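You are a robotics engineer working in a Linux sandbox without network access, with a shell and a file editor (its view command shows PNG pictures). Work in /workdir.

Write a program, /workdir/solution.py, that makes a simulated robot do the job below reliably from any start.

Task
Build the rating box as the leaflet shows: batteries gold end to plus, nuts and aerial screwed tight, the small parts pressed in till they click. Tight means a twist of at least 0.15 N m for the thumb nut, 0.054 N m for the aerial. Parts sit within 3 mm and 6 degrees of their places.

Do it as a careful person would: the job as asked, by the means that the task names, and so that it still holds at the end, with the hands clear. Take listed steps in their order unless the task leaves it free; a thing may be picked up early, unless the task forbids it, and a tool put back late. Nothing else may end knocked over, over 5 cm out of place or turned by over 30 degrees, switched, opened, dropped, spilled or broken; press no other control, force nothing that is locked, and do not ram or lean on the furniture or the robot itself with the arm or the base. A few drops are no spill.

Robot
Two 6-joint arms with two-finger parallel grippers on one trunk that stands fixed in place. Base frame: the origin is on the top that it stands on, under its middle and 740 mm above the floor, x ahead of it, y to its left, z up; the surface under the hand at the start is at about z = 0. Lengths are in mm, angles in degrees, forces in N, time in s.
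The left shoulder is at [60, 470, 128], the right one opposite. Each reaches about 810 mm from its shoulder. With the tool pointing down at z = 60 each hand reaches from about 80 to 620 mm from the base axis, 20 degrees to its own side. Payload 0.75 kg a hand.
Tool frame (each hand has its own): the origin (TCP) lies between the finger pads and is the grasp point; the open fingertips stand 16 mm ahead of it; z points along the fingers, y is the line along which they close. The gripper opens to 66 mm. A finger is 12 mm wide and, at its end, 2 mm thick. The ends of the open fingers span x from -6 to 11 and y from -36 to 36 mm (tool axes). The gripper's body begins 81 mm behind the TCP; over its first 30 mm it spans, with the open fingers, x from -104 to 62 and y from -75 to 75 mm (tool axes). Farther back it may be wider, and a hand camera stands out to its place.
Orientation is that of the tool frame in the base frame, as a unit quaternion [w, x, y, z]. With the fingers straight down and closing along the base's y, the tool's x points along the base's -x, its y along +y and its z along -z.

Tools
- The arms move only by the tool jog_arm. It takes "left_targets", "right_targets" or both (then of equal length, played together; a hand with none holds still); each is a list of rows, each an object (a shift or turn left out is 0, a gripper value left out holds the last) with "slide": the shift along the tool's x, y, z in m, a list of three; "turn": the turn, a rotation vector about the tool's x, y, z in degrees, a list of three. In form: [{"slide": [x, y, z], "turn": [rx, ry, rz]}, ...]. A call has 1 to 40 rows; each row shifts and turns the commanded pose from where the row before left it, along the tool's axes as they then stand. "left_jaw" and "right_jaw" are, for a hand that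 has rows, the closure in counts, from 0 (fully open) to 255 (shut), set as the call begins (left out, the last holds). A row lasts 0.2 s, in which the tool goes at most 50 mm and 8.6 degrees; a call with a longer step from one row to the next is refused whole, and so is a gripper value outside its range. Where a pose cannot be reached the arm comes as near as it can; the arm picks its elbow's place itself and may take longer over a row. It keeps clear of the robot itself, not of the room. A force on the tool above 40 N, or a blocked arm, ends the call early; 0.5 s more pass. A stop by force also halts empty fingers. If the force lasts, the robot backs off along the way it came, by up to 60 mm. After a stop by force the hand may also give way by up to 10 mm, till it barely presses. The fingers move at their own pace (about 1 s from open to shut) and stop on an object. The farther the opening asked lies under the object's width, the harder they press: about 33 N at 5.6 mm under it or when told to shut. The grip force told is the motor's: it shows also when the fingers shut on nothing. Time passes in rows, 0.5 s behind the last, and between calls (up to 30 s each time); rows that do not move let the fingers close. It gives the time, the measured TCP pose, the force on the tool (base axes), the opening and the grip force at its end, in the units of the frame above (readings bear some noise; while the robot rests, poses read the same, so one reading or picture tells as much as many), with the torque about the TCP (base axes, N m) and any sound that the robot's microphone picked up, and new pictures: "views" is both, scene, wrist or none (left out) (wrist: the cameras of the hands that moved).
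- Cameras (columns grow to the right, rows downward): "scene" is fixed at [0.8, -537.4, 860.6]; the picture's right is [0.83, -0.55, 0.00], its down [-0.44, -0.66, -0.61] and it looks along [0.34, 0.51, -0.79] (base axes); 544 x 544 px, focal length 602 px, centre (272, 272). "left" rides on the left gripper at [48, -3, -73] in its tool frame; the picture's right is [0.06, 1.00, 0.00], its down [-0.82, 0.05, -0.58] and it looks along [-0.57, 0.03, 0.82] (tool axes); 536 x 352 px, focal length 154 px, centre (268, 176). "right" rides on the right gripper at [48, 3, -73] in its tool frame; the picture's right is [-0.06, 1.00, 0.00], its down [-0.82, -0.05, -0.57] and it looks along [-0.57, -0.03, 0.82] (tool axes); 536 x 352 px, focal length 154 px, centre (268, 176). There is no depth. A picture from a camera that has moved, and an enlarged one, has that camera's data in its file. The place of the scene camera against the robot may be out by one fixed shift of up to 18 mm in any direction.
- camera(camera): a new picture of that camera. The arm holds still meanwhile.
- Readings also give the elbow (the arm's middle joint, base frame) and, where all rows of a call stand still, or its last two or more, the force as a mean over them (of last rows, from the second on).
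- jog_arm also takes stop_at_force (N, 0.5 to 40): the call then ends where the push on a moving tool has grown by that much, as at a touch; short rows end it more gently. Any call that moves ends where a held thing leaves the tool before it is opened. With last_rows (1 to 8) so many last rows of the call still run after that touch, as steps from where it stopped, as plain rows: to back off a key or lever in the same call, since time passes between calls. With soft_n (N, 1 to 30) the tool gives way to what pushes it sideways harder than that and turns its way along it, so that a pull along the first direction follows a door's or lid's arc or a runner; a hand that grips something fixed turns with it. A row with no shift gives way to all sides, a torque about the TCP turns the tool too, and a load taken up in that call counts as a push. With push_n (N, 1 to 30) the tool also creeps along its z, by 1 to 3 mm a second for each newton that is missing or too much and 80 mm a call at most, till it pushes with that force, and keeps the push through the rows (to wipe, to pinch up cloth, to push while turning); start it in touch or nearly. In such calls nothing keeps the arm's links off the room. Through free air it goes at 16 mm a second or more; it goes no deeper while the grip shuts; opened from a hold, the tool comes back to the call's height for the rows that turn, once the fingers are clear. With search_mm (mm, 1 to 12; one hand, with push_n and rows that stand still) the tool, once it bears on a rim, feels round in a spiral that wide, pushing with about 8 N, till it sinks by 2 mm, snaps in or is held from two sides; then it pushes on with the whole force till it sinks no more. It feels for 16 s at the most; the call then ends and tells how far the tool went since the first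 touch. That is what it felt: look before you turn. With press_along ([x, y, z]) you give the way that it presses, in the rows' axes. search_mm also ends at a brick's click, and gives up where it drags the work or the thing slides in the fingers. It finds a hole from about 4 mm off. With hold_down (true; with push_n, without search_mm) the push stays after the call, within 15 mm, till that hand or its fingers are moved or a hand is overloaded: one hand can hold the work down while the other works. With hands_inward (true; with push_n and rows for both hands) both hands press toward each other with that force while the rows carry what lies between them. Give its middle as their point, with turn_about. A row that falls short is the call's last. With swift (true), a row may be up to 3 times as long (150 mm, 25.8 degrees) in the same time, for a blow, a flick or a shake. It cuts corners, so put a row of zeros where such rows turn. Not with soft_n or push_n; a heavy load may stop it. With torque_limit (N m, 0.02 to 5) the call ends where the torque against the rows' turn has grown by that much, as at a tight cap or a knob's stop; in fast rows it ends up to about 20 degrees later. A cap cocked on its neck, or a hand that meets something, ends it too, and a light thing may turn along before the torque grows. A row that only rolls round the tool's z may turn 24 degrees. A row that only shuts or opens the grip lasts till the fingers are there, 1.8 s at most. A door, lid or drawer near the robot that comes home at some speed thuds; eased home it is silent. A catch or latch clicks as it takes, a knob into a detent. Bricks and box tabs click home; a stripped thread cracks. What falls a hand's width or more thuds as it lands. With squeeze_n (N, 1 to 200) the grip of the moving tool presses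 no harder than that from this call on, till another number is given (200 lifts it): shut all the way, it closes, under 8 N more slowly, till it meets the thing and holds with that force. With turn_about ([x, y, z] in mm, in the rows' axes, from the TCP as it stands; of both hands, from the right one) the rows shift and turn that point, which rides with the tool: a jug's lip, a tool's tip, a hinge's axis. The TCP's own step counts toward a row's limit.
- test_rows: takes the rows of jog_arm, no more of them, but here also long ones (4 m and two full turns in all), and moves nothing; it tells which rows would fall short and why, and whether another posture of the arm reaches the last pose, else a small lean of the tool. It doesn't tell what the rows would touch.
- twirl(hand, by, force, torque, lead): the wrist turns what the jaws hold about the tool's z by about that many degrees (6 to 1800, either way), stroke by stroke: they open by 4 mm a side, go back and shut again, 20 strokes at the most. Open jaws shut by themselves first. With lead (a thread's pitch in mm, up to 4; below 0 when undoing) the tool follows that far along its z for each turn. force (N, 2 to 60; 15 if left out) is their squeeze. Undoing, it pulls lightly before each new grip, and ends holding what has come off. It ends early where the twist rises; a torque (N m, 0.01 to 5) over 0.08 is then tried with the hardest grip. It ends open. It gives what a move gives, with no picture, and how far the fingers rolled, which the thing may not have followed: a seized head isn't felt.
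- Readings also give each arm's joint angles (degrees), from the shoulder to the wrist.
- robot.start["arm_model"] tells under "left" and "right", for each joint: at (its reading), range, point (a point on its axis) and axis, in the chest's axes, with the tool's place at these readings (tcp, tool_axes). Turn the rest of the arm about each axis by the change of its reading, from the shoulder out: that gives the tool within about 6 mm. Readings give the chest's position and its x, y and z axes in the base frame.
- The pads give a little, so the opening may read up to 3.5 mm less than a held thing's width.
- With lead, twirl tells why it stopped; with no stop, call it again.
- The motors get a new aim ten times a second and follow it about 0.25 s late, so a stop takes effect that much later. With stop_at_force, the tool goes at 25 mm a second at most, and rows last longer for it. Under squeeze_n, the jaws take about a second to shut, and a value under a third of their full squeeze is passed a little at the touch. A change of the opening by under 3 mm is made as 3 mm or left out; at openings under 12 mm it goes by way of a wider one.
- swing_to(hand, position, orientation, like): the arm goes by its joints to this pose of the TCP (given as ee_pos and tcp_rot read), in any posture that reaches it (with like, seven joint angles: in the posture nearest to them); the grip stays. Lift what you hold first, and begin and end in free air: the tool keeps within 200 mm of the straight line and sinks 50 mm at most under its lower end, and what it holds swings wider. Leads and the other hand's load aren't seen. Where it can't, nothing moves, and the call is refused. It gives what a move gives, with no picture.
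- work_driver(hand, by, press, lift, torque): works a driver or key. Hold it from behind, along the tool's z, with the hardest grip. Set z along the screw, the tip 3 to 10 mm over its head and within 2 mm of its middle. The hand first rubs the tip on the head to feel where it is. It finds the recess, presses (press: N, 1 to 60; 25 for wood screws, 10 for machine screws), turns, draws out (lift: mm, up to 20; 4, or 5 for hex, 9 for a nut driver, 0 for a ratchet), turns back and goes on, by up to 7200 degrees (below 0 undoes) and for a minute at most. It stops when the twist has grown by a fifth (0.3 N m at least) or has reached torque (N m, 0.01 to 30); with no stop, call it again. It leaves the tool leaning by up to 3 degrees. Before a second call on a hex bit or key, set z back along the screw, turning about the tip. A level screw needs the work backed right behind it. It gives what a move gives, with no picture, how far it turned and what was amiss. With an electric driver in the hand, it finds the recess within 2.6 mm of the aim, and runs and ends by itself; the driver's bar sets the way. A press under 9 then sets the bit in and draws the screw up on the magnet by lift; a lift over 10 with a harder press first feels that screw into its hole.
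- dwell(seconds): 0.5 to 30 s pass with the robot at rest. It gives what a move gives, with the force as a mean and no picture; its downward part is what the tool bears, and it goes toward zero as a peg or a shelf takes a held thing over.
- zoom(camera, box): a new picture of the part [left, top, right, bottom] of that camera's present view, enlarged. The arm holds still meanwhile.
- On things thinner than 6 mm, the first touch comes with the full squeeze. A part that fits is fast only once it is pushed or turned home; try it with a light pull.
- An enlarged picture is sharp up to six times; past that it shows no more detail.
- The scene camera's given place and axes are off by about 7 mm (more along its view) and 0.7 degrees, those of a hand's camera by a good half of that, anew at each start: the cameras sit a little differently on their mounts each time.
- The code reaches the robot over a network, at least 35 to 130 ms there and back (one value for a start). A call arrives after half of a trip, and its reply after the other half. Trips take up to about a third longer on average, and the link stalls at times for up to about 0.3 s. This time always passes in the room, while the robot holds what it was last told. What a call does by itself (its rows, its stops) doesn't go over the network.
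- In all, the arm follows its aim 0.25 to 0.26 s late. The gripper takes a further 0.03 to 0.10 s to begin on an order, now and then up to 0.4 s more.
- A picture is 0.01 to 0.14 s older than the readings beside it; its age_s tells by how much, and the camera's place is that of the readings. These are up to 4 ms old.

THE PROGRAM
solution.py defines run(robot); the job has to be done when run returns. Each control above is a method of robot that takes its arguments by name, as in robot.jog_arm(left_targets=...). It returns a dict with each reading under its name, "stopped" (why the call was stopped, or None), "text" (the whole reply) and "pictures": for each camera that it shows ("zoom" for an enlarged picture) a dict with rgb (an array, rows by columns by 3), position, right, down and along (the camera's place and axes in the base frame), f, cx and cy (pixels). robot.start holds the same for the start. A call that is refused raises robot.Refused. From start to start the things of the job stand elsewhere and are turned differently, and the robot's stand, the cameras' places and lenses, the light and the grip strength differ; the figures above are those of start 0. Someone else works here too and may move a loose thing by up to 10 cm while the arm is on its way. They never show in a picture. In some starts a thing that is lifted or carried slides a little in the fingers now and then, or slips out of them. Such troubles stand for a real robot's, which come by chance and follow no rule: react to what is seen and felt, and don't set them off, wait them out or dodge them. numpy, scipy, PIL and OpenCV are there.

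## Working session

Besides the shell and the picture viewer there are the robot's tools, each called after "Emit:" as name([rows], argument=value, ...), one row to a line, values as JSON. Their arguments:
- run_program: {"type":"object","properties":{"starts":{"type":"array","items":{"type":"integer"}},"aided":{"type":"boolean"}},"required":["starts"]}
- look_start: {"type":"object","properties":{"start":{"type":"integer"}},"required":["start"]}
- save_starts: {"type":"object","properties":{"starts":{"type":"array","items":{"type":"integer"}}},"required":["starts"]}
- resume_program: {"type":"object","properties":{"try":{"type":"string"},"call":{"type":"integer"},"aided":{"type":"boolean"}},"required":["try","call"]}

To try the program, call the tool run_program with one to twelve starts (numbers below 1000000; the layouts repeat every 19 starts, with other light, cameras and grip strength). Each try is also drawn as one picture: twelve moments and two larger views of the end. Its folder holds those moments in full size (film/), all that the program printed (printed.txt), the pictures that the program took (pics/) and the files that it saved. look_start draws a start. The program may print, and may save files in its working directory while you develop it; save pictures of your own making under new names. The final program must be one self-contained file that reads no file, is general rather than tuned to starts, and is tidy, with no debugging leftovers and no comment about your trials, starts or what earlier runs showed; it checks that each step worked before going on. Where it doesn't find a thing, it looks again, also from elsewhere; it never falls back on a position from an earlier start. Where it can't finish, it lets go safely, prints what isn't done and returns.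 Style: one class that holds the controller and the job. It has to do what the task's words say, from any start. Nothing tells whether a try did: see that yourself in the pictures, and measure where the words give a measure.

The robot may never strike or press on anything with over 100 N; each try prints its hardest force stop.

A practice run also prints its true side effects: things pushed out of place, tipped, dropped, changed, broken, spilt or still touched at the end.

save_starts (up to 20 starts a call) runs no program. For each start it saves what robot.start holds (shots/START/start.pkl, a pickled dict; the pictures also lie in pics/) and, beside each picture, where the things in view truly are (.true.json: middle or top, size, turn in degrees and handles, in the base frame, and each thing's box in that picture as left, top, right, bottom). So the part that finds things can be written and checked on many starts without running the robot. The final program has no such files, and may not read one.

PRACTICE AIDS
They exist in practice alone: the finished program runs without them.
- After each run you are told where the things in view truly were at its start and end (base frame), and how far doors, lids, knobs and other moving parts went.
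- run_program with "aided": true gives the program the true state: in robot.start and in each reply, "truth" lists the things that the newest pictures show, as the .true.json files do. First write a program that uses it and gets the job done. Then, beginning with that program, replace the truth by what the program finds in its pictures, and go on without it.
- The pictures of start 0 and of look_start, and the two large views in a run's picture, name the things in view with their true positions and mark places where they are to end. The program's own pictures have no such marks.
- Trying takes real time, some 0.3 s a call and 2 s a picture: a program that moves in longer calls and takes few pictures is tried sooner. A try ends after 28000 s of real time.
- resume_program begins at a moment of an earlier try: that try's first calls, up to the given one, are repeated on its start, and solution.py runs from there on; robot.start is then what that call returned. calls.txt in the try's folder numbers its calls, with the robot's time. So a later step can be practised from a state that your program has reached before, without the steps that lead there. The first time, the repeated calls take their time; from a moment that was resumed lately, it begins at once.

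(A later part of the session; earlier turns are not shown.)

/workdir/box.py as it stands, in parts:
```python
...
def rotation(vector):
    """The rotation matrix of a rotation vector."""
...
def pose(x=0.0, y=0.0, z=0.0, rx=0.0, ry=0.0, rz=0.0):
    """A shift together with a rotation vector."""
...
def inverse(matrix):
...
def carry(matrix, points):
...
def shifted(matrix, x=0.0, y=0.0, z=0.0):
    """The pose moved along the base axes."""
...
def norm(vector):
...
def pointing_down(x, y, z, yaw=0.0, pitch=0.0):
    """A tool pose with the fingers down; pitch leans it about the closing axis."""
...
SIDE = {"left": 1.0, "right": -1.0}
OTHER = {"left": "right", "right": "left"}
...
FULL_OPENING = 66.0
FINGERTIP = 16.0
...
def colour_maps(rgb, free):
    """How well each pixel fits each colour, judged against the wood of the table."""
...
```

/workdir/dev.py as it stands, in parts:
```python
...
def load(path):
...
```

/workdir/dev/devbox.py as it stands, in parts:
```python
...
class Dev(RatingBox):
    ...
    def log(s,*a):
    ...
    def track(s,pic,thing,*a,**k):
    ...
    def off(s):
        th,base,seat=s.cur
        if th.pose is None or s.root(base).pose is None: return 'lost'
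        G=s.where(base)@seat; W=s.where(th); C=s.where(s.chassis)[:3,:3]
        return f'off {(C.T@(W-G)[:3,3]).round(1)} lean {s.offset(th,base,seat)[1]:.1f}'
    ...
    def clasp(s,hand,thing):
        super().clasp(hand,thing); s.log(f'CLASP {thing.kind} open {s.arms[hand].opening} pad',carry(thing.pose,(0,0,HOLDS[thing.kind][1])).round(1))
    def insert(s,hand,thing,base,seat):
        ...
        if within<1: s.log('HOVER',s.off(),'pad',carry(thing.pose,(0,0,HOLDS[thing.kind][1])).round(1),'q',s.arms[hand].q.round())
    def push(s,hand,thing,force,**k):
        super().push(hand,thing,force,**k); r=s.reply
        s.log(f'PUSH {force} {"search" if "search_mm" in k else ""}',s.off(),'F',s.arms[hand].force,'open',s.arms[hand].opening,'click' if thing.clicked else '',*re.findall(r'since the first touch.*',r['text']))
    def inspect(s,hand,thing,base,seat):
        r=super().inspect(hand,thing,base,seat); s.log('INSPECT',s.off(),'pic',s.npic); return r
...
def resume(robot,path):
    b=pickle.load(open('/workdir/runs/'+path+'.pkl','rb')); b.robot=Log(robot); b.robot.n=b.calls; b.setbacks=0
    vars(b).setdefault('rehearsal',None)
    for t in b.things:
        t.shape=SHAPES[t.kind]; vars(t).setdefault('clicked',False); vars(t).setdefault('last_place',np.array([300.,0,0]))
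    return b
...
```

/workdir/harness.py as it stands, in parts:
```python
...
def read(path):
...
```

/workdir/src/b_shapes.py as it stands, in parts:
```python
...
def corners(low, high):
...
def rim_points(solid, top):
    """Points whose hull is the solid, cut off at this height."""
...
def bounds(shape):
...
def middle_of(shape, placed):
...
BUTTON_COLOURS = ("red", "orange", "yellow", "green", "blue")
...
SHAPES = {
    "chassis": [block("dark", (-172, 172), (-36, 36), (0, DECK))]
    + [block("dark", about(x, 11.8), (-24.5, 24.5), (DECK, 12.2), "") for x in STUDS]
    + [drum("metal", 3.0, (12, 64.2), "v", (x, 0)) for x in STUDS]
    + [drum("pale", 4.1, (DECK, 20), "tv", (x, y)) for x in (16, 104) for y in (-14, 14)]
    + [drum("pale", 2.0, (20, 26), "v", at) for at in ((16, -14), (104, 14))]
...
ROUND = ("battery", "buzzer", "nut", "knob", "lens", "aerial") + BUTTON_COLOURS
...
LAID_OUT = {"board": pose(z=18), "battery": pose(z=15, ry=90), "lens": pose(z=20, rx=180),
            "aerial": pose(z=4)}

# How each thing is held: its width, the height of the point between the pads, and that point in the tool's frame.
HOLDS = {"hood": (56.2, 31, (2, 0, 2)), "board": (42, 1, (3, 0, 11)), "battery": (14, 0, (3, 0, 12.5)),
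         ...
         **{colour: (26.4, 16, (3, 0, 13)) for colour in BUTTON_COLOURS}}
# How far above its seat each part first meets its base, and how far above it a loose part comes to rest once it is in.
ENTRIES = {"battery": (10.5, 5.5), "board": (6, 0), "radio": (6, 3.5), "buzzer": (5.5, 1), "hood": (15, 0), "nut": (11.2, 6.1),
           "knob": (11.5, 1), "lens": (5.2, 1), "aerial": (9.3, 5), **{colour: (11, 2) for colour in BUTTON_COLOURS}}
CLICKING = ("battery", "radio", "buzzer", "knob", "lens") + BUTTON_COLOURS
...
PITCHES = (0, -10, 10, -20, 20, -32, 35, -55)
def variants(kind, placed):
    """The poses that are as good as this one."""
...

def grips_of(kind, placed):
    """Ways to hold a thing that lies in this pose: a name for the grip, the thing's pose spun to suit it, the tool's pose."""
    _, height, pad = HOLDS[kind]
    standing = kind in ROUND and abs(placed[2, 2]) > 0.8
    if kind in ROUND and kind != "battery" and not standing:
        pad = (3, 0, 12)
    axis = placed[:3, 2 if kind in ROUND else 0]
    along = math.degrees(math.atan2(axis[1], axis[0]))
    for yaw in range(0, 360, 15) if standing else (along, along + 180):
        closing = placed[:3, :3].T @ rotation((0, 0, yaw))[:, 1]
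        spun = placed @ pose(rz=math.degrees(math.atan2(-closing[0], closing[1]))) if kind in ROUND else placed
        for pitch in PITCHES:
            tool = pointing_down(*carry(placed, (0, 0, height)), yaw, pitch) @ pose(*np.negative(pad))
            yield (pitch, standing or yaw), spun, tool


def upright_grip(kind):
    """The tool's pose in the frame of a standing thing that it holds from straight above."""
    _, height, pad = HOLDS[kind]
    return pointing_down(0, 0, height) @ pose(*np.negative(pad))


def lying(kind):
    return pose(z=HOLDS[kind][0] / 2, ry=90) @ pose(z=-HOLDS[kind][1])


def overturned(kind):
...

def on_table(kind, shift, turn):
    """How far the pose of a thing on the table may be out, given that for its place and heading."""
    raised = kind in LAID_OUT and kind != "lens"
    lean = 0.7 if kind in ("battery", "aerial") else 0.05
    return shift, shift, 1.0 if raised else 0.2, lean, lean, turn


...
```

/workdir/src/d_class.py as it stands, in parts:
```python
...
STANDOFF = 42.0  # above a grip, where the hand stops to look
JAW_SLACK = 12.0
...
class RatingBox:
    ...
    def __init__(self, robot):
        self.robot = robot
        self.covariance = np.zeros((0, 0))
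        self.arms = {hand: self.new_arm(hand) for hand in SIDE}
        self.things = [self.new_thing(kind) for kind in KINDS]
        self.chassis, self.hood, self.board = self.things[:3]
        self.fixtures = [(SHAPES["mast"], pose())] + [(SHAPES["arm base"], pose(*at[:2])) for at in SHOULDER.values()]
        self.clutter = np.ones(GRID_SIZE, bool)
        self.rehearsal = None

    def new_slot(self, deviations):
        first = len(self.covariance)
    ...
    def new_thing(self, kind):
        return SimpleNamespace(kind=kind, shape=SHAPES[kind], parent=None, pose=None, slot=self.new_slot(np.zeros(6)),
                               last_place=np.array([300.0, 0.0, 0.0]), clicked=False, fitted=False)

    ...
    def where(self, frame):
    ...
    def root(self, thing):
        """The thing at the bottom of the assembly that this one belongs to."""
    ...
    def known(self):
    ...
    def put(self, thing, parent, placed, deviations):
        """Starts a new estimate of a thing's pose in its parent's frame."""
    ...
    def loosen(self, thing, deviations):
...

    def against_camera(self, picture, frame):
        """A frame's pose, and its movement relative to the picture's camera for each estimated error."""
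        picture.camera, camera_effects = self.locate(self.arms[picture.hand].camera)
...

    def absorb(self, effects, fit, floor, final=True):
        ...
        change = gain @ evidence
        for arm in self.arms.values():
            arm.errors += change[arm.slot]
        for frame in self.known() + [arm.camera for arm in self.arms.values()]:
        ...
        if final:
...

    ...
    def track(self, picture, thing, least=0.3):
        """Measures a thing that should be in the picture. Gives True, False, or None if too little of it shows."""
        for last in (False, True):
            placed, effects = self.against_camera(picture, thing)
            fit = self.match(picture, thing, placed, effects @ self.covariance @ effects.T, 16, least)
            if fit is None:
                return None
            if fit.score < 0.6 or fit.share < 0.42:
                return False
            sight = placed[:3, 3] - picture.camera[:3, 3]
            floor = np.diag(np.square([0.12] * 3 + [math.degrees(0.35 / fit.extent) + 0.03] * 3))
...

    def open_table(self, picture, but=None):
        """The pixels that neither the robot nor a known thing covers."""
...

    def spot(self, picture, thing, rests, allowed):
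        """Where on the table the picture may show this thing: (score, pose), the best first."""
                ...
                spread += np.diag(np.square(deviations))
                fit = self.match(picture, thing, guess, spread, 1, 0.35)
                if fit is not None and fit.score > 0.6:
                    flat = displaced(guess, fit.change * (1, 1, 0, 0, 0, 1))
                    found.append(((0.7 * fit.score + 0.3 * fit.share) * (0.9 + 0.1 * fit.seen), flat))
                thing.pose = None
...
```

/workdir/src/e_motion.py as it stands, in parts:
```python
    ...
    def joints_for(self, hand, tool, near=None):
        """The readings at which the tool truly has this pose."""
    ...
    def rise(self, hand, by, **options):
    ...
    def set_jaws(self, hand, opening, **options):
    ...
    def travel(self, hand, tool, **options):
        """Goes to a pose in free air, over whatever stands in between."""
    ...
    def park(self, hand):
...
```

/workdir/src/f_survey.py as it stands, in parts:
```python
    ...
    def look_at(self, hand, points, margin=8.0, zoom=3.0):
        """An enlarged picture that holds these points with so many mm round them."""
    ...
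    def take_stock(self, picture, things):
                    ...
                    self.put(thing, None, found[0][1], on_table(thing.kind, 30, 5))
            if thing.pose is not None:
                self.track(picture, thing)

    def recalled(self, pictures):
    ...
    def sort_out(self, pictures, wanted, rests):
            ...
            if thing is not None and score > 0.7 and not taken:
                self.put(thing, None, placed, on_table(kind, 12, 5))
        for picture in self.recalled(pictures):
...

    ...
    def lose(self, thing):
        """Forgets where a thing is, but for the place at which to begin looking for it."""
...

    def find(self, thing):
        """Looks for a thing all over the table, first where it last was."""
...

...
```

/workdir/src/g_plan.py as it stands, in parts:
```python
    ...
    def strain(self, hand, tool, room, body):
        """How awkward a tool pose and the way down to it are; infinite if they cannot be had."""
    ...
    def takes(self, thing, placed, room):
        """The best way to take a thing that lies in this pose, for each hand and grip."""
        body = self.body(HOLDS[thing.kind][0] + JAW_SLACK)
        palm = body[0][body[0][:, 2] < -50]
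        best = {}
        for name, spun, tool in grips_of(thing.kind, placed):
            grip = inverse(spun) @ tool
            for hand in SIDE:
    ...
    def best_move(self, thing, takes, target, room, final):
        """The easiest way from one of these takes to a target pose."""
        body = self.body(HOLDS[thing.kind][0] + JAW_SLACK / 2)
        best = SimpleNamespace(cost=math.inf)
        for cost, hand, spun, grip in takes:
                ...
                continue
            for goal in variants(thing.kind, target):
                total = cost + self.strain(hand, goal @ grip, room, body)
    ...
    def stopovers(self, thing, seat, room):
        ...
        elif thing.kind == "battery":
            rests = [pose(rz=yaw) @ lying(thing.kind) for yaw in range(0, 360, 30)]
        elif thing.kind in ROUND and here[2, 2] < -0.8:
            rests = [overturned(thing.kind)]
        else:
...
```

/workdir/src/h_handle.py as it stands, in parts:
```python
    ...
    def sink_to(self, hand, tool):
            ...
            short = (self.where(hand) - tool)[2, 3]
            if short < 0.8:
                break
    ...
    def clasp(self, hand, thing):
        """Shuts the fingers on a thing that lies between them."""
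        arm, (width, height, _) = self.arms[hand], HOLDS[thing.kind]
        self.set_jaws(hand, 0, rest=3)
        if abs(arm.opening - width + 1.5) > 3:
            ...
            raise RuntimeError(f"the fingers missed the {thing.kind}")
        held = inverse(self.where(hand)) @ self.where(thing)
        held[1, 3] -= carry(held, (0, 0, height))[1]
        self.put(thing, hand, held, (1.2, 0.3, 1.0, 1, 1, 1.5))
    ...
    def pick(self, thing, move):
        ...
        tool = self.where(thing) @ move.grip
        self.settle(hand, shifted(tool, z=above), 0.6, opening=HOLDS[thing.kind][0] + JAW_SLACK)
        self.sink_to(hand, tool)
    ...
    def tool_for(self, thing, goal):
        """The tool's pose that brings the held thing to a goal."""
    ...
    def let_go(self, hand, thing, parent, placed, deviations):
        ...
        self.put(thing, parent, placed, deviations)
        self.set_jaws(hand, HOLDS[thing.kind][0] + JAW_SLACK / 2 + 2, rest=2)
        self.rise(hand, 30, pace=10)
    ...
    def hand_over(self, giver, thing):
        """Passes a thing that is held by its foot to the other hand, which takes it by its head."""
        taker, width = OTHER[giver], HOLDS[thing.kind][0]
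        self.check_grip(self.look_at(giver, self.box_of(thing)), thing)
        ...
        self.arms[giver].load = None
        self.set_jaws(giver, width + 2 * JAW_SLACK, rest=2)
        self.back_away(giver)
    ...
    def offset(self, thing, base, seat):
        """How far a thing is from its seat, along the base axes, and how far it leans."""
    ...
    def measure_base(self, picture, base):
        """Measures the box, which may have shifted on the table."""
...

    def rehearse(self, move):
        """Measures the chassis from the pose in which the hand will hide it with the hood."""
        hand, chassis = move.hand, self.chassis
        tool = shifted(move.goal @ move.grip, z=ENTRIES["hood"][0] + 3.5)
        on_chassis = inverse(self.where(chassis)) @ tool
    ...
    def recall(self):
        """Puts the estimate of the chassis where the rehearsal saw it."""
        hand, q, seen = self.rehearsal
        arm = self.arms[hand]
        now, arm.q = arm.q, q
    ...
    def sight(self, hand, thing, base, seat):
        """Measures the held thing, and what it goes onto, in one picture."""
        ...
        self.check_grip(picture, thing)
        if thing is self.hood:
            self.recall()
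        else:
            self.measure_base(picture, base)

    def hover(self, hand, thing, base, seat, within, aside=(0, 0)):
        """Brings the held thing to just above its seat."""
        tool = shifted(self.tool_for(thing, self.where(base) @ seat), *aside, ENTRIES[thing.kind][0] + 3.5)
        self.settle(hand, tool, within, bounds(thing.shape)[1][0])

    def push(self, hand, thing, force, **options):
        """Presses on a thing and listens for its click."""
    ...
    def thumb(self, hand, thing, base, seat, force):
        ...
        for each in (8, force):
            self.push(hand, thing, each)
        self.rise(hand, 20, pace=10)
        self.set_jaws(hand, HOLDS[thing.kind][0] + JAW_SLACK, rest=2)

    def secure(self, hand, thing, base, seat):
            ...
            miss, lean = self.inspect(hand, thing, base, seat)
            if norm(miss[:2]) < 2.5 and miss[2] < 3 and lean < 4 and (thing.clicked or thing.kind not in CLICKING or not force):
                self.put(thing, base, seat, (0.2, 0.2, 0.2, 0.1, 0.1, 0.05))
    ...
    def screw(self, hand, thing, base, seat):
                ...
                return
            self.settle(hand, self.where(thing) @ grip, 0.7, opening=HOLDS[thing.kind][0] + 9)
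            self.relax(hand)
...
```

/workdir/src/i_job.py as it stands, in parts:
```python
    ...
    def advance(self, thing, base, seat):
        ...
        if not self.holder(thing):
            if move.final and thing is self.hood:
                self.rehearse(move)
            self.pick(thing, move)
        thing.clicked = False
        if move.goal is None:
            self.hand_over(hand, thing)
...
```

```bash
cd /workdir; python - <<'E'
import re
def sub(p,pairs):
    s=open(p).read()
    for a,b in pairs:
        assert a in s,(p,a); s=s.replace(a,b)
    open(p,'w').write(s)
def between(p,a,b,new):
    s=open(p).read(); i=s.index(a); j=s.index(b,i) if b else len(s); open(p,'w').write(s[:i]+new+s[j:])

sub('src/d_class.py',[('''    def against_camera(''','''    def snapshot(self):
        frames = self.known() + [arm.camera for arm in self.arms.values()]
        return self.covariance.copy(), [(frame, frame.pose) for frame in frames], [arm.errors.copy() for arm in self.arms.values()]

    def restore(self, snapshot):
        self.covariance, frames, errors = snapshot
        for frame, placed in frames:
            frame.pose = placed
        for arm, each in zip(self.arms.values(), errors):
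            arm.errors = each

    def against_camera('''),
('''        for last in (False, True):
''','''        before = self.snapshot()
        for last in (False, True):
'''),
('''            if fit is None:
                return None
            if fit.score < 0.6 or fit.share < 0.42:
                return False
''','''            if fit is None or fit.score < 0.6 or fit.share < 0.42:
                self.restore(before)
                return fit and False
'''),
('''    def spot(self, picture, thing, rests, allowed):''','''    def spot(self, picture, thing, rests, allowed, tries=1):'''),
('spread, 1, 0.35)','spread, tries, 0.35)'),
('''found.append(((0.7 * fit.score + 0.3 * fit.share) * (0.9 + 0.1 * fit.seen), flat))''','''edges = 0.3 if tries == 1 else 0.6
                    found.append((((1 - edges) * fit.score + edges * fit.share) * (0.9 + 0.1 * fit.seen), flat))'''),
('clicked=False, fitted','fitted'),
('''        self.rehearsal = None
''','''        self.rehearsal = None
        self.clicked = False
'''),
])
between('src/b_shapes.py','def lying(kind)','def on_table(','''def width_of(kind, grip):
    """How far apart the fingers are with this grip, the tool's pose in the thing's frame."""
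    return np.ptp(bounds(SHAPES[kind]), axis=0)[np.abs(grip[:3, 1]).argmax()]


def resting(kind, turn):
    """The pose of a thing that is turned so and touches the table."""
    points = np.vstack([rim_points(solid, solid.high[2]) for solid in SHAPES[kind]])
    return shifted(turn, *-middle_of(SHAPES[kind], turn)[:2], -carry(turn, points)[:, 2].min())


def laid_out(kind):
    return [LAID_OUT.get(kind, pose())]


def any_rest(kind):
    """All the ways in which a thing may lie: as it was laid out, or on a side of its hull that is under its middle."""
    if kind in ("chassis", "hood"):
        return [pose()]
    shape = SHAPES[kind]
    volumes = [np.prod(solid.high - solid.low) for solid in shape]
    middle = np.average([(solid.low + solid.high) / 2 for solid in shape], 0, volumes)
    leans = np.radians(np.arange(181))
    rests = laid_out(kind)
    for axis in (0, 1) if kind == "radio" else (0,):
        points = np.vstack([corners(solid.low, solid.high) for solid in shape]) - middle
        heights = (np.outer(np.sin(leans), points[:, axis]) - np.outer(np.cos(leans), points[:, 2])).max(1)
        padded = np.pad(heights, 1, "reflect")
        for lean in np.flatnonzero((heights < padded[:-2]) & (heights <= padded[2:])):
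            rest = resting(kind, pose(rx=lean) if axis else pose(ry=lean))
            if all(abs(rest[2, 2] - other[2, 2]) + abs(rest[2, 0] - other[2, 0]) + abs(rest[2, 3] - other[2, 3]) / 30 > 0.15 for other in rests):
                rests.append(rest)
    return rests


''')
between('src/b_shapes.py','def grips_of(','def upright_grip','''def grips_of(kind, placed):
    """Ways to hold a thing that lies in this pose: a name for the grip, the thing's pose spun to suit it, the tool's pose."""
    height, pad = HOLDS[kind]
    point = carry(placed, (0, 0, height))
    standing = kind in ROUND and abs(placed[2, 2]) > 0.95
    if kind in ROUND and kind != "battery" and not standing:
        pad = (3, 0, 12)
    pad = np.maximum(pad, (0, 0, FINGERTIP + 2.5 - point[2]))
    if kind in ROUND:
        across = np.cross(placed[:3, 2], (0, 0, 1))
    else:
        across = placed[:3, int(kind != "radio" or abs(placed[2, 1]) < abs(placed[2, 0]) + 0.2)]
    along = math.degrees(math.atan2(across[1], across[0])) + 90
    for yaw in range(0, 360, 15) if standing else (along, along + 180):
        closing = placed[:3, :3].T @ rotation((0, 0, yaw))[:, 1]
        spun = placed @ pose(rz=math.degrees(math.atan2(-closing[0], closing[1]))) if kind in ROUND else placed
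        for pitch in PITCHES:
            yield (pitch, standing or yaw), spun, pointing_down(*point, yaw, pitch) @ pose(*-pad)


''')
sub('src/b_shapes.py',[('_, height, pad = HOLDS[kind]','height, pad = HOLDS[kind]')])
between('src/b_shapes.py','# How each thing is held','# How far above','''# How each thing is held: the height on it of the point between the pads, and that point in the tool's frame.
HOLDS = {"hood": (31, (2, 0, 2)), "board": (1, (3, 0, 11)), "battery": (0, (3, 0, 12.5)), "radio": (11, (3, 0, 11.5)),
         "buzzer": (10, (3, 0, 11)), "nut": (12.6, (1, 0, 8)), "knob": (10, (3, 0, 10)), "lens": (12.5, (3, 0, 15)),
         "aerial": (23, (1, 0, 12)), **{colour: (16, (3, 0, 13)) for colour in BUTTON_COLOURS}}
''')
sub('src/g_plan.py',[('''        body = self.body(HOLDS[thing.kind][0] + JAW_SLACK)
        palm = body[0][body[0][:, 2] < -50]
        best = {}
        for name, spun, tool in grips_of(thing.kind, placed):
''','''        grips = list(grips_of(thing.kind, placed))
        body = self.body(width_of(thing.kind, inverse(grips[0][1]) @ grips[0][2]) + JAW_SLACK)
        palm = body[0][body[0][:, 2] < -50]
        best = {}
        for name, spun, tool in grips:
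'''),
('''        body = self.body(HOLDS[thing.kind][0] + JAW_SLACK / 2)
''',''),
('''            for goal in variants(''','''            body = self.body(width_of(thing.kind, grip) + JAW_SLACK / 2)
            for goal in variants('''),
('pose(rz=yaw) @ lying(thing.kind)','pose(rz=yaw) @ resting(thing.kind, pose(ry=90))'),
('overturned(thing.kind)','resting(thing.kind, pose(rx=180))'),
])
sub('src/f_survey.py',[('on_table(kind, 12, 5)','on_table(kind, 8, 5)'),
('''            if thing.pose is not None:
                return
        raise RuntimeError(f"the {thing.kind} is nowhere''','''            if thing.pose is not None and (thing in (self.chassis, self.hood) or self.examine(thing)):
                return
        raise RuntimeError(f"the {thing.kind} is nowhere'''),
('''    def find(self''','''    def examine(self, thing):
        """Finds out from near by how a thing lies. Gives whether it is there at all."""
        centre = middle_of(thing.shape, thing.pose)
        room, body = self.room(), self.body(FULL_OPENING)
        views = [(hand, pointing_down(*centre, yaw, pitch) @ pose(x=-12, z=-60)) for hand in SIDE for yaw in range(0, 360, 30) for pitch in PITCHES[:6]]
        hand, tool = min(views, key=lambda view: self.strain(*view, room, body))
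        self.lose(thing)
        self.park(OTHER[hand])
        self.travel(hand, tool, opening=FULL_OPENING)
        picture = self.look_at(hand, centre[None], 15 + np.ptp(bounds(thing.shape), axis=0).max() / 2)
        found = self.spot(picture, thing, any_rest(thing.kind), self.open_table(picture), 8)
        if found and found[0][0] > 0.7:
            self.put(thing, None, found[0][1], (8, 8, 0.7, 1.5, 1.5, 5))
            if self.track(picture, thing):
                return True
        thing.pose = None
        return False

    def find(self'''),
('thing in (self.chassis, self.hood)','thing.kind in ("chassis", "hood")'),
])
sub('src/e_motion.py',[('''        for arm in self.arms.values():
            thing = arm.load''','''        self.clicked |= "snap" in str(reply.get("heard"))
        for arm in self.arms.values():
            thing = arm.load''')])
p='src/h_handle.py'
sub(p,[('if short < 0.8:','if short < 0.8 or self.arms[hand].force[2] > 5:'),
('''arm, (width, height, _) = self.arms[hand], HOLDS[thing.kind]
''','''arm, held = self.arms[hand], inverse(self.where(hand)) @ self.where(thing)
        width = width_of(thing.kind, inverse(held))
'''),
('''        held = inverse(self.where(hand)) @ self.where(thing)
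        held[1, 3] -= carry(held, (0, 0, height))[1]''','''        held[1, 3] -= carry(held, (0, 0, HOLDS[thing.kind][0]))[1]'''),
('opening=HOLDS[thing.kind][0] + JAW_SLACK)','opening=width_of(thing.kind, move.grip) + JAW_SLACK)'),
('self.set_jaws(hand, HOLDS[thing.kind][0] + JAW_SLACK / 2 + 2, rest=2)','self.set_jaws(hand, self.arms[hand].opening + JAW_SLACK / 2 + 3, rest=2)'),
('taker, width = OTHER[giver], HOLDS[thing.kind][0]','taker = OTHER[giver]'),
('self.set_jaws(giver, width + 2 * JAW_SLACK, rest=2)','self.set_jaws(giver, FULL_OPENING, rest=3)'),
('self.set_jaws(hand, HOLDS[thing.kind][0] + JAW_SLACK, rest=2)','self.set_jaws(hand, 3 * JAW_SLACK, rest=2)'),
('opening=HOLDS[thing.kind][0] + 9','opening=width_of(thing.kind, grip) + 9'),
('(thing.clicked or thing.kind not in','(self.clicked or thing.kind not in'),
('self.push(hand, thing, each)','self.press(hand, each)'),
('''    def rehearse(self, move):
        """Measures the chassis from the pose in which the hand will hide it with the hood."""''','''    def rehearse(self, thing, move):
        """Measures the chassis from the pose in which the hand will hide it with this thing."""'''),
('ENTRIES["hood"][0]','ENTRIES[thing.kind][0]'),
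('''        hand, q, seen = self.rehearsal
''','''        (hand, q, seen), self.rehearsal = self.rehearsal, None
'''),
('''        if thing is self.hood:
            self.recall()
        else:
            self.measure_base(picture, base)

    def hover''','''        if thing is not self.hood:
            self.measure_base(picture, base)

    def hover'''),
])
between(p,'    def push(self','    def inspect(','''    def gauge(self, hand, thing, base, seat):
        """Sees how far a thing is from its seat while it is pressed and the arm flexes; the estimate stays as it is."""
        before = self.snapshot()
        self.loosen(self.root(base), (1, 1, 3, 0.3, 0.3, 0.2))
        self.sight(hand, thing, base, seat)
        miss = self.offset(thing, base, seat)[0]
        self.restore(before)
        return miss

    def push_in(self, hand, thing, base, seat, search):
        """Sets the held thing down on its place and pushes it in. Gives whether it is in, and how far off it first touched."""
        rim, rest = ENTRIES[thing.kind]

        def entered():
            return miss[2] < min((rim + rest) / 2, rim - 2.5) and norm(miss[:2]) < 4

        self.press(hand, 5)
        miss = first = np.zeros(3) if self.clicked else self.gauge(hand, thing, base, seat)
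        if search and not entered():
            self.press(hand, 8, rows=2, search_mm=search)
            miss = np.zeros(3) if self.clicked else self.gauge(hand, thing, base, seat)
        if thing.kind in CLICKING and (entered() or norm(miss[:2]) < 2):
            for force in (10, 15, 20, 26) if entered() or rim - rest < 6 else (10,):
                if not self.clicked:
                    self.press(hand, force)
            miss = np.zeros(3) if self.clicked else self.gauge(hand, thing, base, seat)
        return entered(), first

    def insert(self, hand, thing, base, seat):
        """Sets the held thing into its place, with a new look and aim after each miss. Gives whether it went in."""
        self.travel(hand, shifted(self.tool_for(thing, self.where(base) @ seat), z=STANDOFF))
        self.sight(hand, thing, base, seat)
        self.hover(hand, thing, base, seat, 2.5)
        if self.rehearsal:
            self.recall()
        aside, self.clicked = np.zeros(2), False
        for search in (5, 6, 8) if thing is self.hood else (0, 0, 3, 3, 4):
            self.sight(hand, thing, base, seat)
            self.hover(hand, thing, base, seat, 0.6, aside)
            before = self.offset(thing, base, seat)[0]
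            entered, miss = self.push_in(hand, thing, base, seat, search)
            if entered:
                return True
            aside = 0.7 * np.clip(before - miss, -1.5, 1.5)[:2]
            self.rise(hand, max(ENTRIES[thing.kind][0] + 6 - self.offset(thing, base, seat)[0][2], 6), pace=6)
        self.rise(hand, STANDOFF)
        return False

''')
sub('src/i_job.py',[('''            if move.final and thing is self.hood:
                self.rehearse(move)''','''            self.rehearsal = None
            if move.final and thing.kind in ("board", "hood"):
                self.rehearse(thing, move)'''),('        thing.clicked = False\n','')])
sub('dev/devbox.py',[('HOLDS[thing.kind][1]','HOLDS[thing.kind][0]'),('''    def push(s,hand,thing,force,**k):
        super().push(hand,thing,force,**k); r=s.reply
''','''    def gauge(s,*a):
        m=super().gauge(*a); s.log('GAUGE',(s.where(s.chassis)[:3,:3].T@m).round(1),'pic',s.npic); return m
    def spot(s,pic,th,rests,allowed,tries=1):
        r=super().spot(pic,th,rests,allowed,tries)
        if tries>1: s.log('EXAMINE pic',pic.n,[(round(float(a),2),round(math.degrees(math.acos(np.clip(p[2,2],-1,1))))) for a,p in r[:6]])
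        return r
    def press(s,hand,force,rows=8,**k):
        r=super().press(hand,force,rows,**k)
'''),("'click' if thing.clicked else '',*re.findall(r'since the first touch.*',r['text']))","'click' if s.clicked else '',*re.findall(r'since the first touch.*',r['text'])); return r"),
("        th,base,seat=s.cur\n","        if not s.cur or len(s.cur)!=3: return ''\n        th,base,seat=s.cur\n"),
("vars(b).setdefault('rehearsal',None)","vars(b).setdefault('rehearsal',None); b.clicked=False")])
E
./build.sh; cat > /tmp/c.py <<'E'
import sys; sys.path[:0]=['/workdir/dev']
from replay import *
for k in SHAPES:
    if k in HOLDS: print(k,[(round(math.degrees(math.acos(np.clip(r[2,2],-1,1)))),round(float(r[2,3]),1)) for r in any_rest(k)])
b=pickle.load(open('/workdir/runs/041_start0/done3.pkl','rb')); b.robot=SimpleNamespace(n=0)
th=b.things[6]; th.pose=None
for n in ('049','050'):
    pic,W,_=pickle.load(open(f'/workdir/runs/041_start0/tr/{n}_buzzer.pkl','rb')); pic.rgb=pic.rgb.astype(np.float32); pic.colours=colour_maps(pic.rgb,pic.free); pic.hand='left'; pic.n=n
    arm=b.arms['left']; tool=pic.camera@inverse(arm.camera.pose); arm.q=b.joints_for('left',tool); pic.camera=b.where(arm.camera)
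    t=time.time(); r=b.spot(pic,th,any_rest('buzzer'),b.open_table(pic),8); print(time.time()-t,[(round(float(a),2),p[:3,2].round(2).tolist(),p[:2,3].round().tolist()) for a,p in r[:6]])
E
cd /tmp/rp; python /tmp/c.py 2>&1 | tail -22
```

```text
hood [(0, 0.0)]
board [(0, 18.0), (0, 0.0), (180, 8.0)]
battery [(90, 15.0), (0, 24.9), (90, 7.0), (180, 24.1)]
radio [(0, 0.0), (56, 7.5), (96, 13.8), (180, 16.0), (37, 1.8), (96, 11.8)]
buzzer [(0, 0.0), (45, 2.4), (90, 8.8), (180, 15.0)]
nut [(0, 0.0), (63, 6.3), (90, 10.8), (180, 18.0)]
knob [(0, 0.0), (90, 10.3), (180, 18.4)]
lens [(180, 20.0), (0, 0.0), (48, 2.5), (90, 8.1)]
aerial [(0, 4.0), (90, 7.5), (180, 75.0)]
red [(0, 0.0), (72, 9.2), (90, 13.2), (122, 21.4), (180, 23.6)]
orange [(0, 0.0), (72, 9.2), (90, 13.2), (122, 21.4), (180, 23.6)]
yellow [(0, 0.0), (72, 9.2), (90, 13.2), (122, 21.4), (180, 23.6)]
green [(0, 0.0), (72, 9.2), (90, 13.2), (122, 21.4), (180, 23.6)]
blue [(0, 0.0), (72, 9.2), (90, 13.2), (122, 21.4), (180, 23.6)]
0.7148959636688232 [(0.79, [-0.33, -0.63, 0.71], [134.0, 29.0]), (0.78, [-0.29, -0.64, 0.71], [134.0, 29.0]), (0.68, [0.0, -0.0, -1.0], [134.0, 20.0]), (0.63, [-0.23, 0.67, 0.71], [133.0, 15.0]), (0.59, [0.0, 0.0, 1.0], [130.0, 19.0]), (0.54, [0.14, -0.99, 0.0], [131.0, 33.0])]
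0.6904778480529785 [(0.8, [-0.34, -0.62, 0.71], [135.0, 29.0]), (0.79, [-0.36, -0.61, 0.71], [135.0, 29.0]), (0.74, [0.0, -0.0, -1.0], [134.0, 21.0]), (0.65, [0.0, -0.0, -1.0], [133.0, 21.0]), (0.62, [0.0, 0.0, 1.0], [131.0, 21.0]), (0.61, [-0.39, 0.59, 0.71], [135.0, 16.0])]
```

```bash
cd /workdir && ls && wc -l src/*.py && cat solution.py && cat src/h_handle.py
```

```text
__pycache__
ba.pkl
ba.py
box.py
build.sh
c1.pkl
c2.pkl
dev
dev.py
fit0.py
geo0.py
harness.py
kd.pkl
kin.py
lg.sh
lib0.py
mont.py
pics
runs
shots
solution.py
src
start0
t1.py
t2.py
t3.py
t4.py
t5.py
t6.py
v
  188 src/a_head.py
  310 src/b_shapes.py
  292 src/c_vision.py
  289 src/d_class.py
  138 src/e_motion.py
  163 src/f_survey.py
  110 src/g_plan.py
  292 src/h_handle.py
   62 src/i_job.py
 1844 total
import sys; sys.path[:0]=['/workdir/dev']
from devbox import *
def run(robot):
    go(robot)

    # ------------------------------------------------------------ taking and putting down

    def box_of(self, thing):
        return carry(self.where(thing), corners(*bounds(thing.shape)))

    def close_look(self, hand, thing, margin):
        """Measures a thing on the table from near by."""
        for shift, turn in ((2.5, 2), (10, 10)):
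            self.loosen(thing, on_table(thing.kind, shift, turn) * np.array([1, 1, 0, 0, 0, 1]))
            if self.track(self.look_at(hand, self.box_of(thing), margin + shift), thing, 0.2):
                return
        self.lose(thing)
        raise RuntimeError(f"the {thing.kind} is not where it was")

    def sink_to(self, hand, tool):
        """Goes down to a pose's height, making up for what friction holds back."""
        self.send(hand, self.aims_along(hand, self.line_to(hand, tool)), pace=6)
        for _ in range(3):
            short = (self.where(hand) - tool)[2, 3]
            if short < 0.8 or self.arms[hand].force[2] > 5:
                break
            aim = shifted(tool_at(hand, self.arms[hand].aim), z=-short)
            self.send(hand, [joints_at(hand, aim, self.arms[hand].aim)], pace=3)

    def clasp(self, hand, thing):
        """Shuts the fingers on a thing that lies between them."""
        arm, held = self.arms[hand], inverse(self.where(hand)) @ self.where(thing)
        width = width_of(thing.kind, inverse(held))
        self.set_jaws(hand, 0, rest=3)
        if abs(arm.opening - width + 1.5) > 3:
            self.set_jaws(hand, width + JAW_SLACK, rest=2)
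            raise RuntimeError(f"the fingers missed the {thing.kind}")
        held[1, 3] -= carry(held, (0, 0, HOLDS[thing.kind][0]))[1]
        self.put(thing, hand, held, (1.2, 0.3, 1.0, 1, 1, 1.5))
        arm.load = thing

    def pick(self, thing, move):
        """Takes a thing from the table."""
        hand = move.hand
        thing.pose = move.start
        self.park(OTHER[hand])
        self.travel(hand, shifted(move.start @ move.grip, z=STANDOFF), opening=FULL_OPENING)
        self.close_look(hand, thing, 22)
        tip = carry(self.where(thing) @ move.grip, (0, 0, FINGERTIP))[2]
        above = min(self.box_of(thing)[:, 2].max() - tip + 6, 28)
        self.settle(hand, shifted(self.where(thing) @ move.grip, z=above), 2.0)
        self.close_look(hand, thing, 8)
        tool = self.where(thing) @ move.grip
        self.settle(hand, shifted(tool, z=above), 0.6, opening=width_of(thing.kind, move.grip) + JAW_SLACK)
        self.sink_to(hand, tool)
        self.clasp(hand, thing)
        self.rise(hand, STANDOFF, pace=15)

    def tool_for(self, thing, goal):
        """The tool's pose that brings the held thing to a goal."""
        return goal @ inverse(thing.pose)

    def check_grip(self, picture, thing):
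        """Measures how a thing sits in the fingers, where it may have slid."""
        for deviations in ((0.7, 0.1, 0.7, 0.3, 0.7, 0.3), (4, 0.3, 4, 1, 8, 1)):
            self.loosen(thing, deviations)
            if self.track(picture, thing, 0.1) is not False:
                return

    def press(self, hand, force, rows=8, **options):
        """Pushes down with this force; a firm push leans the way the joints give, so that it bears straight."""
        arm = self.arms[hand]
        effects = joint_effects(hand, arm.q)[:3]
        way = effects @ (SAG * effects[2]) if force > 10 else np.array([0.0, 0.0, 1.0])
        way = -way @ tool_at(hand, arm.aim)[:3, :3] / norm(way)
        reply = self.send(hand, [], rest=rows, push_n=force, press_along=way.tolist(), **options)
        self.anchor(hand)
        return reply

    def let_go(self, hand, thing, parent, placed, deviations):
        self.arms[hand].load = None
        self.put(thing, parent, placed, deviations)
        self.set_jaws(hand, self.arms[hand].opening + JAW_SLACK / 2 + 3, rest=2)
        self.rise(hand, 30, pace=10)

    def set_down(self, hand, thing, goal):
        """Puts the held thing on the table."""
        self.travel(hand, shifted(self.tool_for(thing, goal), z=STANDOFF))
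        self.check_grip(self.look_at(hand, self.box_of(thing)), thing)
        self.settle(hand, shifted(self.tool_for(thing, goal), z=10), 2)
        self.press(hand, 3, 5)
        self.relax(hand)
        self.let_go(hand, thing, None, shifted(goal, *(self.where(thing) - goal)[:2, 3]), on_table(thing.kind, 3, 3))
        self.rise(hand, bounds(thing.shape)[1][2])

    def hand_over(self, giver, thing):
        """Passes a thing that is held by its foot to the other hand, which takes it by its head."""
        taker = OTHER[giver]
        self.check_grip(self.look_at(giver, self.box_of(thing)), thing)
        grip = pose(rz=heading(inverse(thing.pose)) + 90) @ upright_grip(thing.kind)
        placed = self.meeting(giver, {giver: inverse(thing.pose), taker: grip})
        for hand, tool in ((giver, self.tool_for(thing, placed)), (taker, placed @ grip @ pose(z=-70))):
            self.travel(hand, pointing_down(270, SIDE[hand] * 200, 260))
            self.travel(hand, tool, opening=FULL_OPENING if hand == taker else None)
        held = thing.pose
        self.put(thing, None, self.where(thing), (12, 12, 12, 2.5, 2.5, 2.5))
        try:
            for back in (30, 8, 0):
                self.loosen(thing, (1.5, 1.5, 1.5, 0, 0, 0))
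                if not self.track(self.look_at(taker, self.box_of(thing), 8 + back), thing, 0.2):
                    raise RuntimeError(f"the {taker} camera does not show the {thing.kind}")
                self.settle(taker, self.where(thing) @ grip @ pose(z=-back), 0.8 + back / 10)
            self.clasp(taker, thing)
        except RuntimeError:
            self.put(thing, giver, held, (1.2, 0.3, 1.0, 1, 3, 1.5))
            self.back_away(taker)
            raise
        self.arms[giver].load = None
        self.set_jaws(giver, FULL_OPENING, rest=3)
        self.back_away(giver)
        self.travel(taker, pointing_down(270, SIDE[taker] * 200, 260))

    def back_away(self, hand):
        self.glide(hand, self.line_to(hand, self.where(hand) @ pose(z=-60)), pace=15)
        self.park(hand)

    # ------------------------------------------------------------ fitting

    def offset(self, thing, base, seat):
        """How far a thing is from its seat, along the base axes, and how far it leans."""
        placed, goal = self.where(thing), self.where(base) @ seat
        axis = 2 if thing.kind in ROUND else slice(3)
        return (placed - goal)[:3, 3], math.degrees(np.abs(placed - goal)[:3, axis].max())

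    def measure_base(self, picture, base):
        """Measures the box, which may have shifted on the table."""
        root = self.root(base)
        for shift, turn in ((0.4, 0.1), (8, 3)):
            self.loosen(root, (shift, shift, 0, 0, 0, turn))
            if self.track(picture, base, 0.05) is not False:
                return
        self.lose(root)
        raise RuntimeError(f"the {base.kind} is not where it was")

    def rehearse(self, thing, move):
        """Measures the chassis from the pose in which the hand will hide it with this thing."""
        hand, chassis = move.hand, self.chassis
        tool = shifted(move.goal @ move.grip, z=ENTRIES[thing.kind][0] + 3.5)
        on_chassis = inverse(self.where(chassis)) @ tool
        self.park(OTHER[hand])
        self.travel(hand, shifted(tool, z=STANDOFF), opening=FULL_OPENING)
        for within in (None, 3, 2):
            if within:
                self.settle(hand, self.where(chassis) @ on_chassis, within)
            self.measure_base(self.look_at(hand, carry(self.where(hand), [(60, 0, 50), (-150, 0, 50)]), 36, 2), chassis)
        self.rehearsal = hand, self.arms[hand].q, inverse(self.where(hand)) @ self.where(chassis)
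        self.rise(hand, STANDOFF)

    def recall(self):
        """Puts the estimate of the chassis where the rehearsal saw it."""
        (hand, q, seen), self.rehearsal = self.rehearsal, None
        arm = self.arms[hand]
        now, arm.q = arm.q, q
        self.chassis.pose = self.where(hand) @ seen
        arm.q = now

    def sight(self, hand, thing, base, seat):
        """Measures the held thing, and what it goes onto, in one picture."""
        around = carry(self.where(base) @ seat, corners((-20, -20, 0), (20, 20, 0)))
        ahead = carry(self.where(hand), [(70, 0, 40), (3, 0, 12), (-20, 0, 16)])
        picture = self.look_at(hand, np.vstack([ahead, around]), 3, 2.0)
        self.check_grip(picture, thing)
        if thing is not self.hood:
            self.measure_base(picture, base)

    def hover(self, hand, thing, base, seat, within, aside=(0, 0)):
        """Brings the held thing to just above its seat."""
        tool = shifted(self.tool_for(thing, self.where(base) @ seat), *aside, ENTRIES[thing.kind][0] + 3.5)
        self.settle(hand, tool, within, bounds(thing.shape)[1][0])

    def gauge(self, hand, thing, base, seat):
        """Sees how far a thing is from its seat while it is pressed and the arm flexes; the estimate stays as it is."""
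        before = self.snapshot()
        self.loosen(self.root(base), (1, 1, 3, 0.3, 0.3, 0.2))
        self.sight(hand, thing, base, seat)
        miss = self.offset(thing, base, seat)[0]
        self.restore(before)
        return miss

    def push_in(self, hand, thing, base, seat, search):
        """Sets the held thing down on its place and pushes it in. Gives whether it is in, and how far off it first touched."""
        rim, rest = ENTRIES[thing.kind]

        def entered():
            return miss[2] < min((rim + rest) / 2, rim - 2.5) and norm(miss[:2]) < 4

        self.press(hand, 5)
        miss = first = np.zeros(3) if self.clicked else self.gauge(hand, thing, base, seat)
        if search and not entered():
            self.press(hand, 8, rows=2, search_mm=search)
            miss = np.zeros(3) if self.clicked else self.gauge(hand, thing, base, seat)
        if thing.kind in CLICKING and (entered() or norm(miss[:2]) < 2):
            for force in (10, 15, 20, 26) if entered() or rim - rest < 6 else (10,):
                if not self.clicked:
                    self.press(hand, force)
            miss = np.zeros(3) if self.clicked else self.gauge(hand, thing, base, seat)
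        return entered(), first

    def insert(self, hand, thing, base, seat):
        """Sets the held thing into its place, with a new look and aim after each miss. Gives whether it went in."""
        self.travel(hand, shifted(self.tool_for(thing, self.where(base) @ seat), z=STANDOFF))
        self.sight(hand, thing, base, seat)
        self.hover(hand, thing, base, seat, 2.5)
        if self.rehearsal:
            self.recall()
        aside, self.clicked = np.zeros(2), False
        for search in (5, 6, 8) if thing is self.hood else (0, 0, 3, 3, 4):
            self.sight(hand, thing, base, seat)
            self.hover(hand, thing, base, seat, 0.6, aside)
            before = self.offset(thing, base, seat)[0]
            entered, miss = self.push_in(hand, thing, base, seat, search)
            if entered:
                return True
            aside = 0.7 * np.clip(before - miss, -1.5, 1.5)[:2]
            self.rise(hand, max(ENTRIES[thing.kind][0] + 6 - self.offset(thing, base, seat)[0][2], 6), pace=6)
        self.rise(hand, STANDOFF)
        return False

    def inspect(self, hand, thing, base, seat):
        """Measures a thing that was let go in its place. Gives its offset and lean."""
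        picture = self.look_at(hand, self.box_of(thing), 25, 2.5)
        if thing is self.hood:
            self.loosen(self.chassis, (3, 3, 0, 0, 0, 0.5))
        else:
            self.measure_base(picture, base)
        if self.track(picture, thing, 0.1) is False:
            self.loosen(thing, (3, 3, 3, 8, 8, 3))
            if self.track(picture, thing, 0.1) is False:
                self.lose(thing)
                raise RuntimeError(f"the {thing.kind} did not stay in its place")
        return self.offset(thing, base, seat)

    def thumb(self, hand, thing, base, seat, force):
        """Presses on the highest part of a thing with the shut fingertips."""
        placed = self.where(thing)
        ends = [(0, 0, -14), (0, 0, 14)] if thing.kind == "battery" else [(0, 0, bounds(thing.shape)[1][2])]
        point = max(carry(placed, ends), key=lambda each: each[2]) + (0, 0, 7 * (thing.kind == "battery"))
        tool = self.where(hand)
        tool = shifted(tool, *point - carry(tool, (3.5, 0, FINGERTIP)))
        self.set_jaws(hand, 0, rest=2)
        self.settle(hand, shifted(tool, z=6), 1.0)
        for each in (8, force):
            self.press(hand, each)
        self.rise(hand, 20, pace=10)
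        self.set_jaws(hand, 3 * JAW_SLACK, rest=2)

    def secure(self, hand, thing, base, seat):
        """Lets go of a thing in its place, and sees to it that it sits right."""
        self.let_go(hand, thing, base, seat, (0.4, 0.4, 1, 0.3, 0.3, 0.1) if thing is self.hood else (0.5, 0.5, 2, 2, 2, 1))
        for force in (20, 26, 32, None):
            miss, lean = self.inspect(hand, thing, base, seat)
            if norm(miss[:2]) < 2.5 and miss[2] < 3 and lean < 4 and (self.clicked or thing.kind not in CLICKING or not force):
                self.put(thing, base, seat, (0.2, 0.2, 0.2, 0.1, 0.1, 0.05))
                thing.fitted = True
                return
            if norm(miss[:2]) > 4 or thing.kind not in CLICKING or not force:
                break
            self.thumb(hand, thing, base, seat, force)
        self.put(thing, None, self.where(thing), (1, 1, 1, 2, 2, 2))
        raise RuntimeError(f"the {thing.kind} does not sit right")

    def screw(self, hand, thing, base, seat):
        """Turns a thing that stands on its thread till it is down and tight, centring the fingers anew for each bout."""
        arm, (torque, enough) = self.arms[hand], TWISTS[thing.kind]
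        grip = pose(rz=heading(inverse(self.where(base) @ seat) @ self.where(hand)) + 180) @ upright_grip(thing.kind)
        height, tight = ENTRIES[thing.kind][1], 0
        arm.load = None
        for bout in range(12):
            by = 360 if bout == 0 or height < 1.5 else 720
            reply = self.take_in(self.robot.twirl(hand=hand, by=by, torque=torque, lead=1.0))
            self.anchor(hand)
            slip = re.search(r"at about ([\d.]+) N m", reply["stopped"] or "")
            reached = "rose to the torque" in (reply["stopped"] or "") or bool(slip and float(slip[1]) >= enough)
            self.put(thing, base, shifted(seat, z=max(height - reply["fingers rolled"] / 360, 0)), (0.3, 0.3, 1, 0.5, 0.5, 0))
            self.loosen(self.root(base), (2.5, 2.5, 0, 0, 0, 1))
            self.rise(hand, 14, pace=6)
            self.glide(hand, [self.joints_for(hand, shifted(self.where(thing) @ grip, z=16))])
            height = max(self.inspect(hand, thing, base, seat)[0][2], 0)
            tight = tight + 1 if reached and height < 2 else 0
            if tight == 2:
                thing.fitted = True
                self.rise(hand, bounds(thing.shape)[1][2], pace=10)
                return
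            self.settle(hand, self.where(thing) @ grip, 0.7, opening=width_of(thing.kind, grip) + 9)
            self.relax(hand)
        raise RuntimeError(f"the {thing.kind} does not get tight")
```

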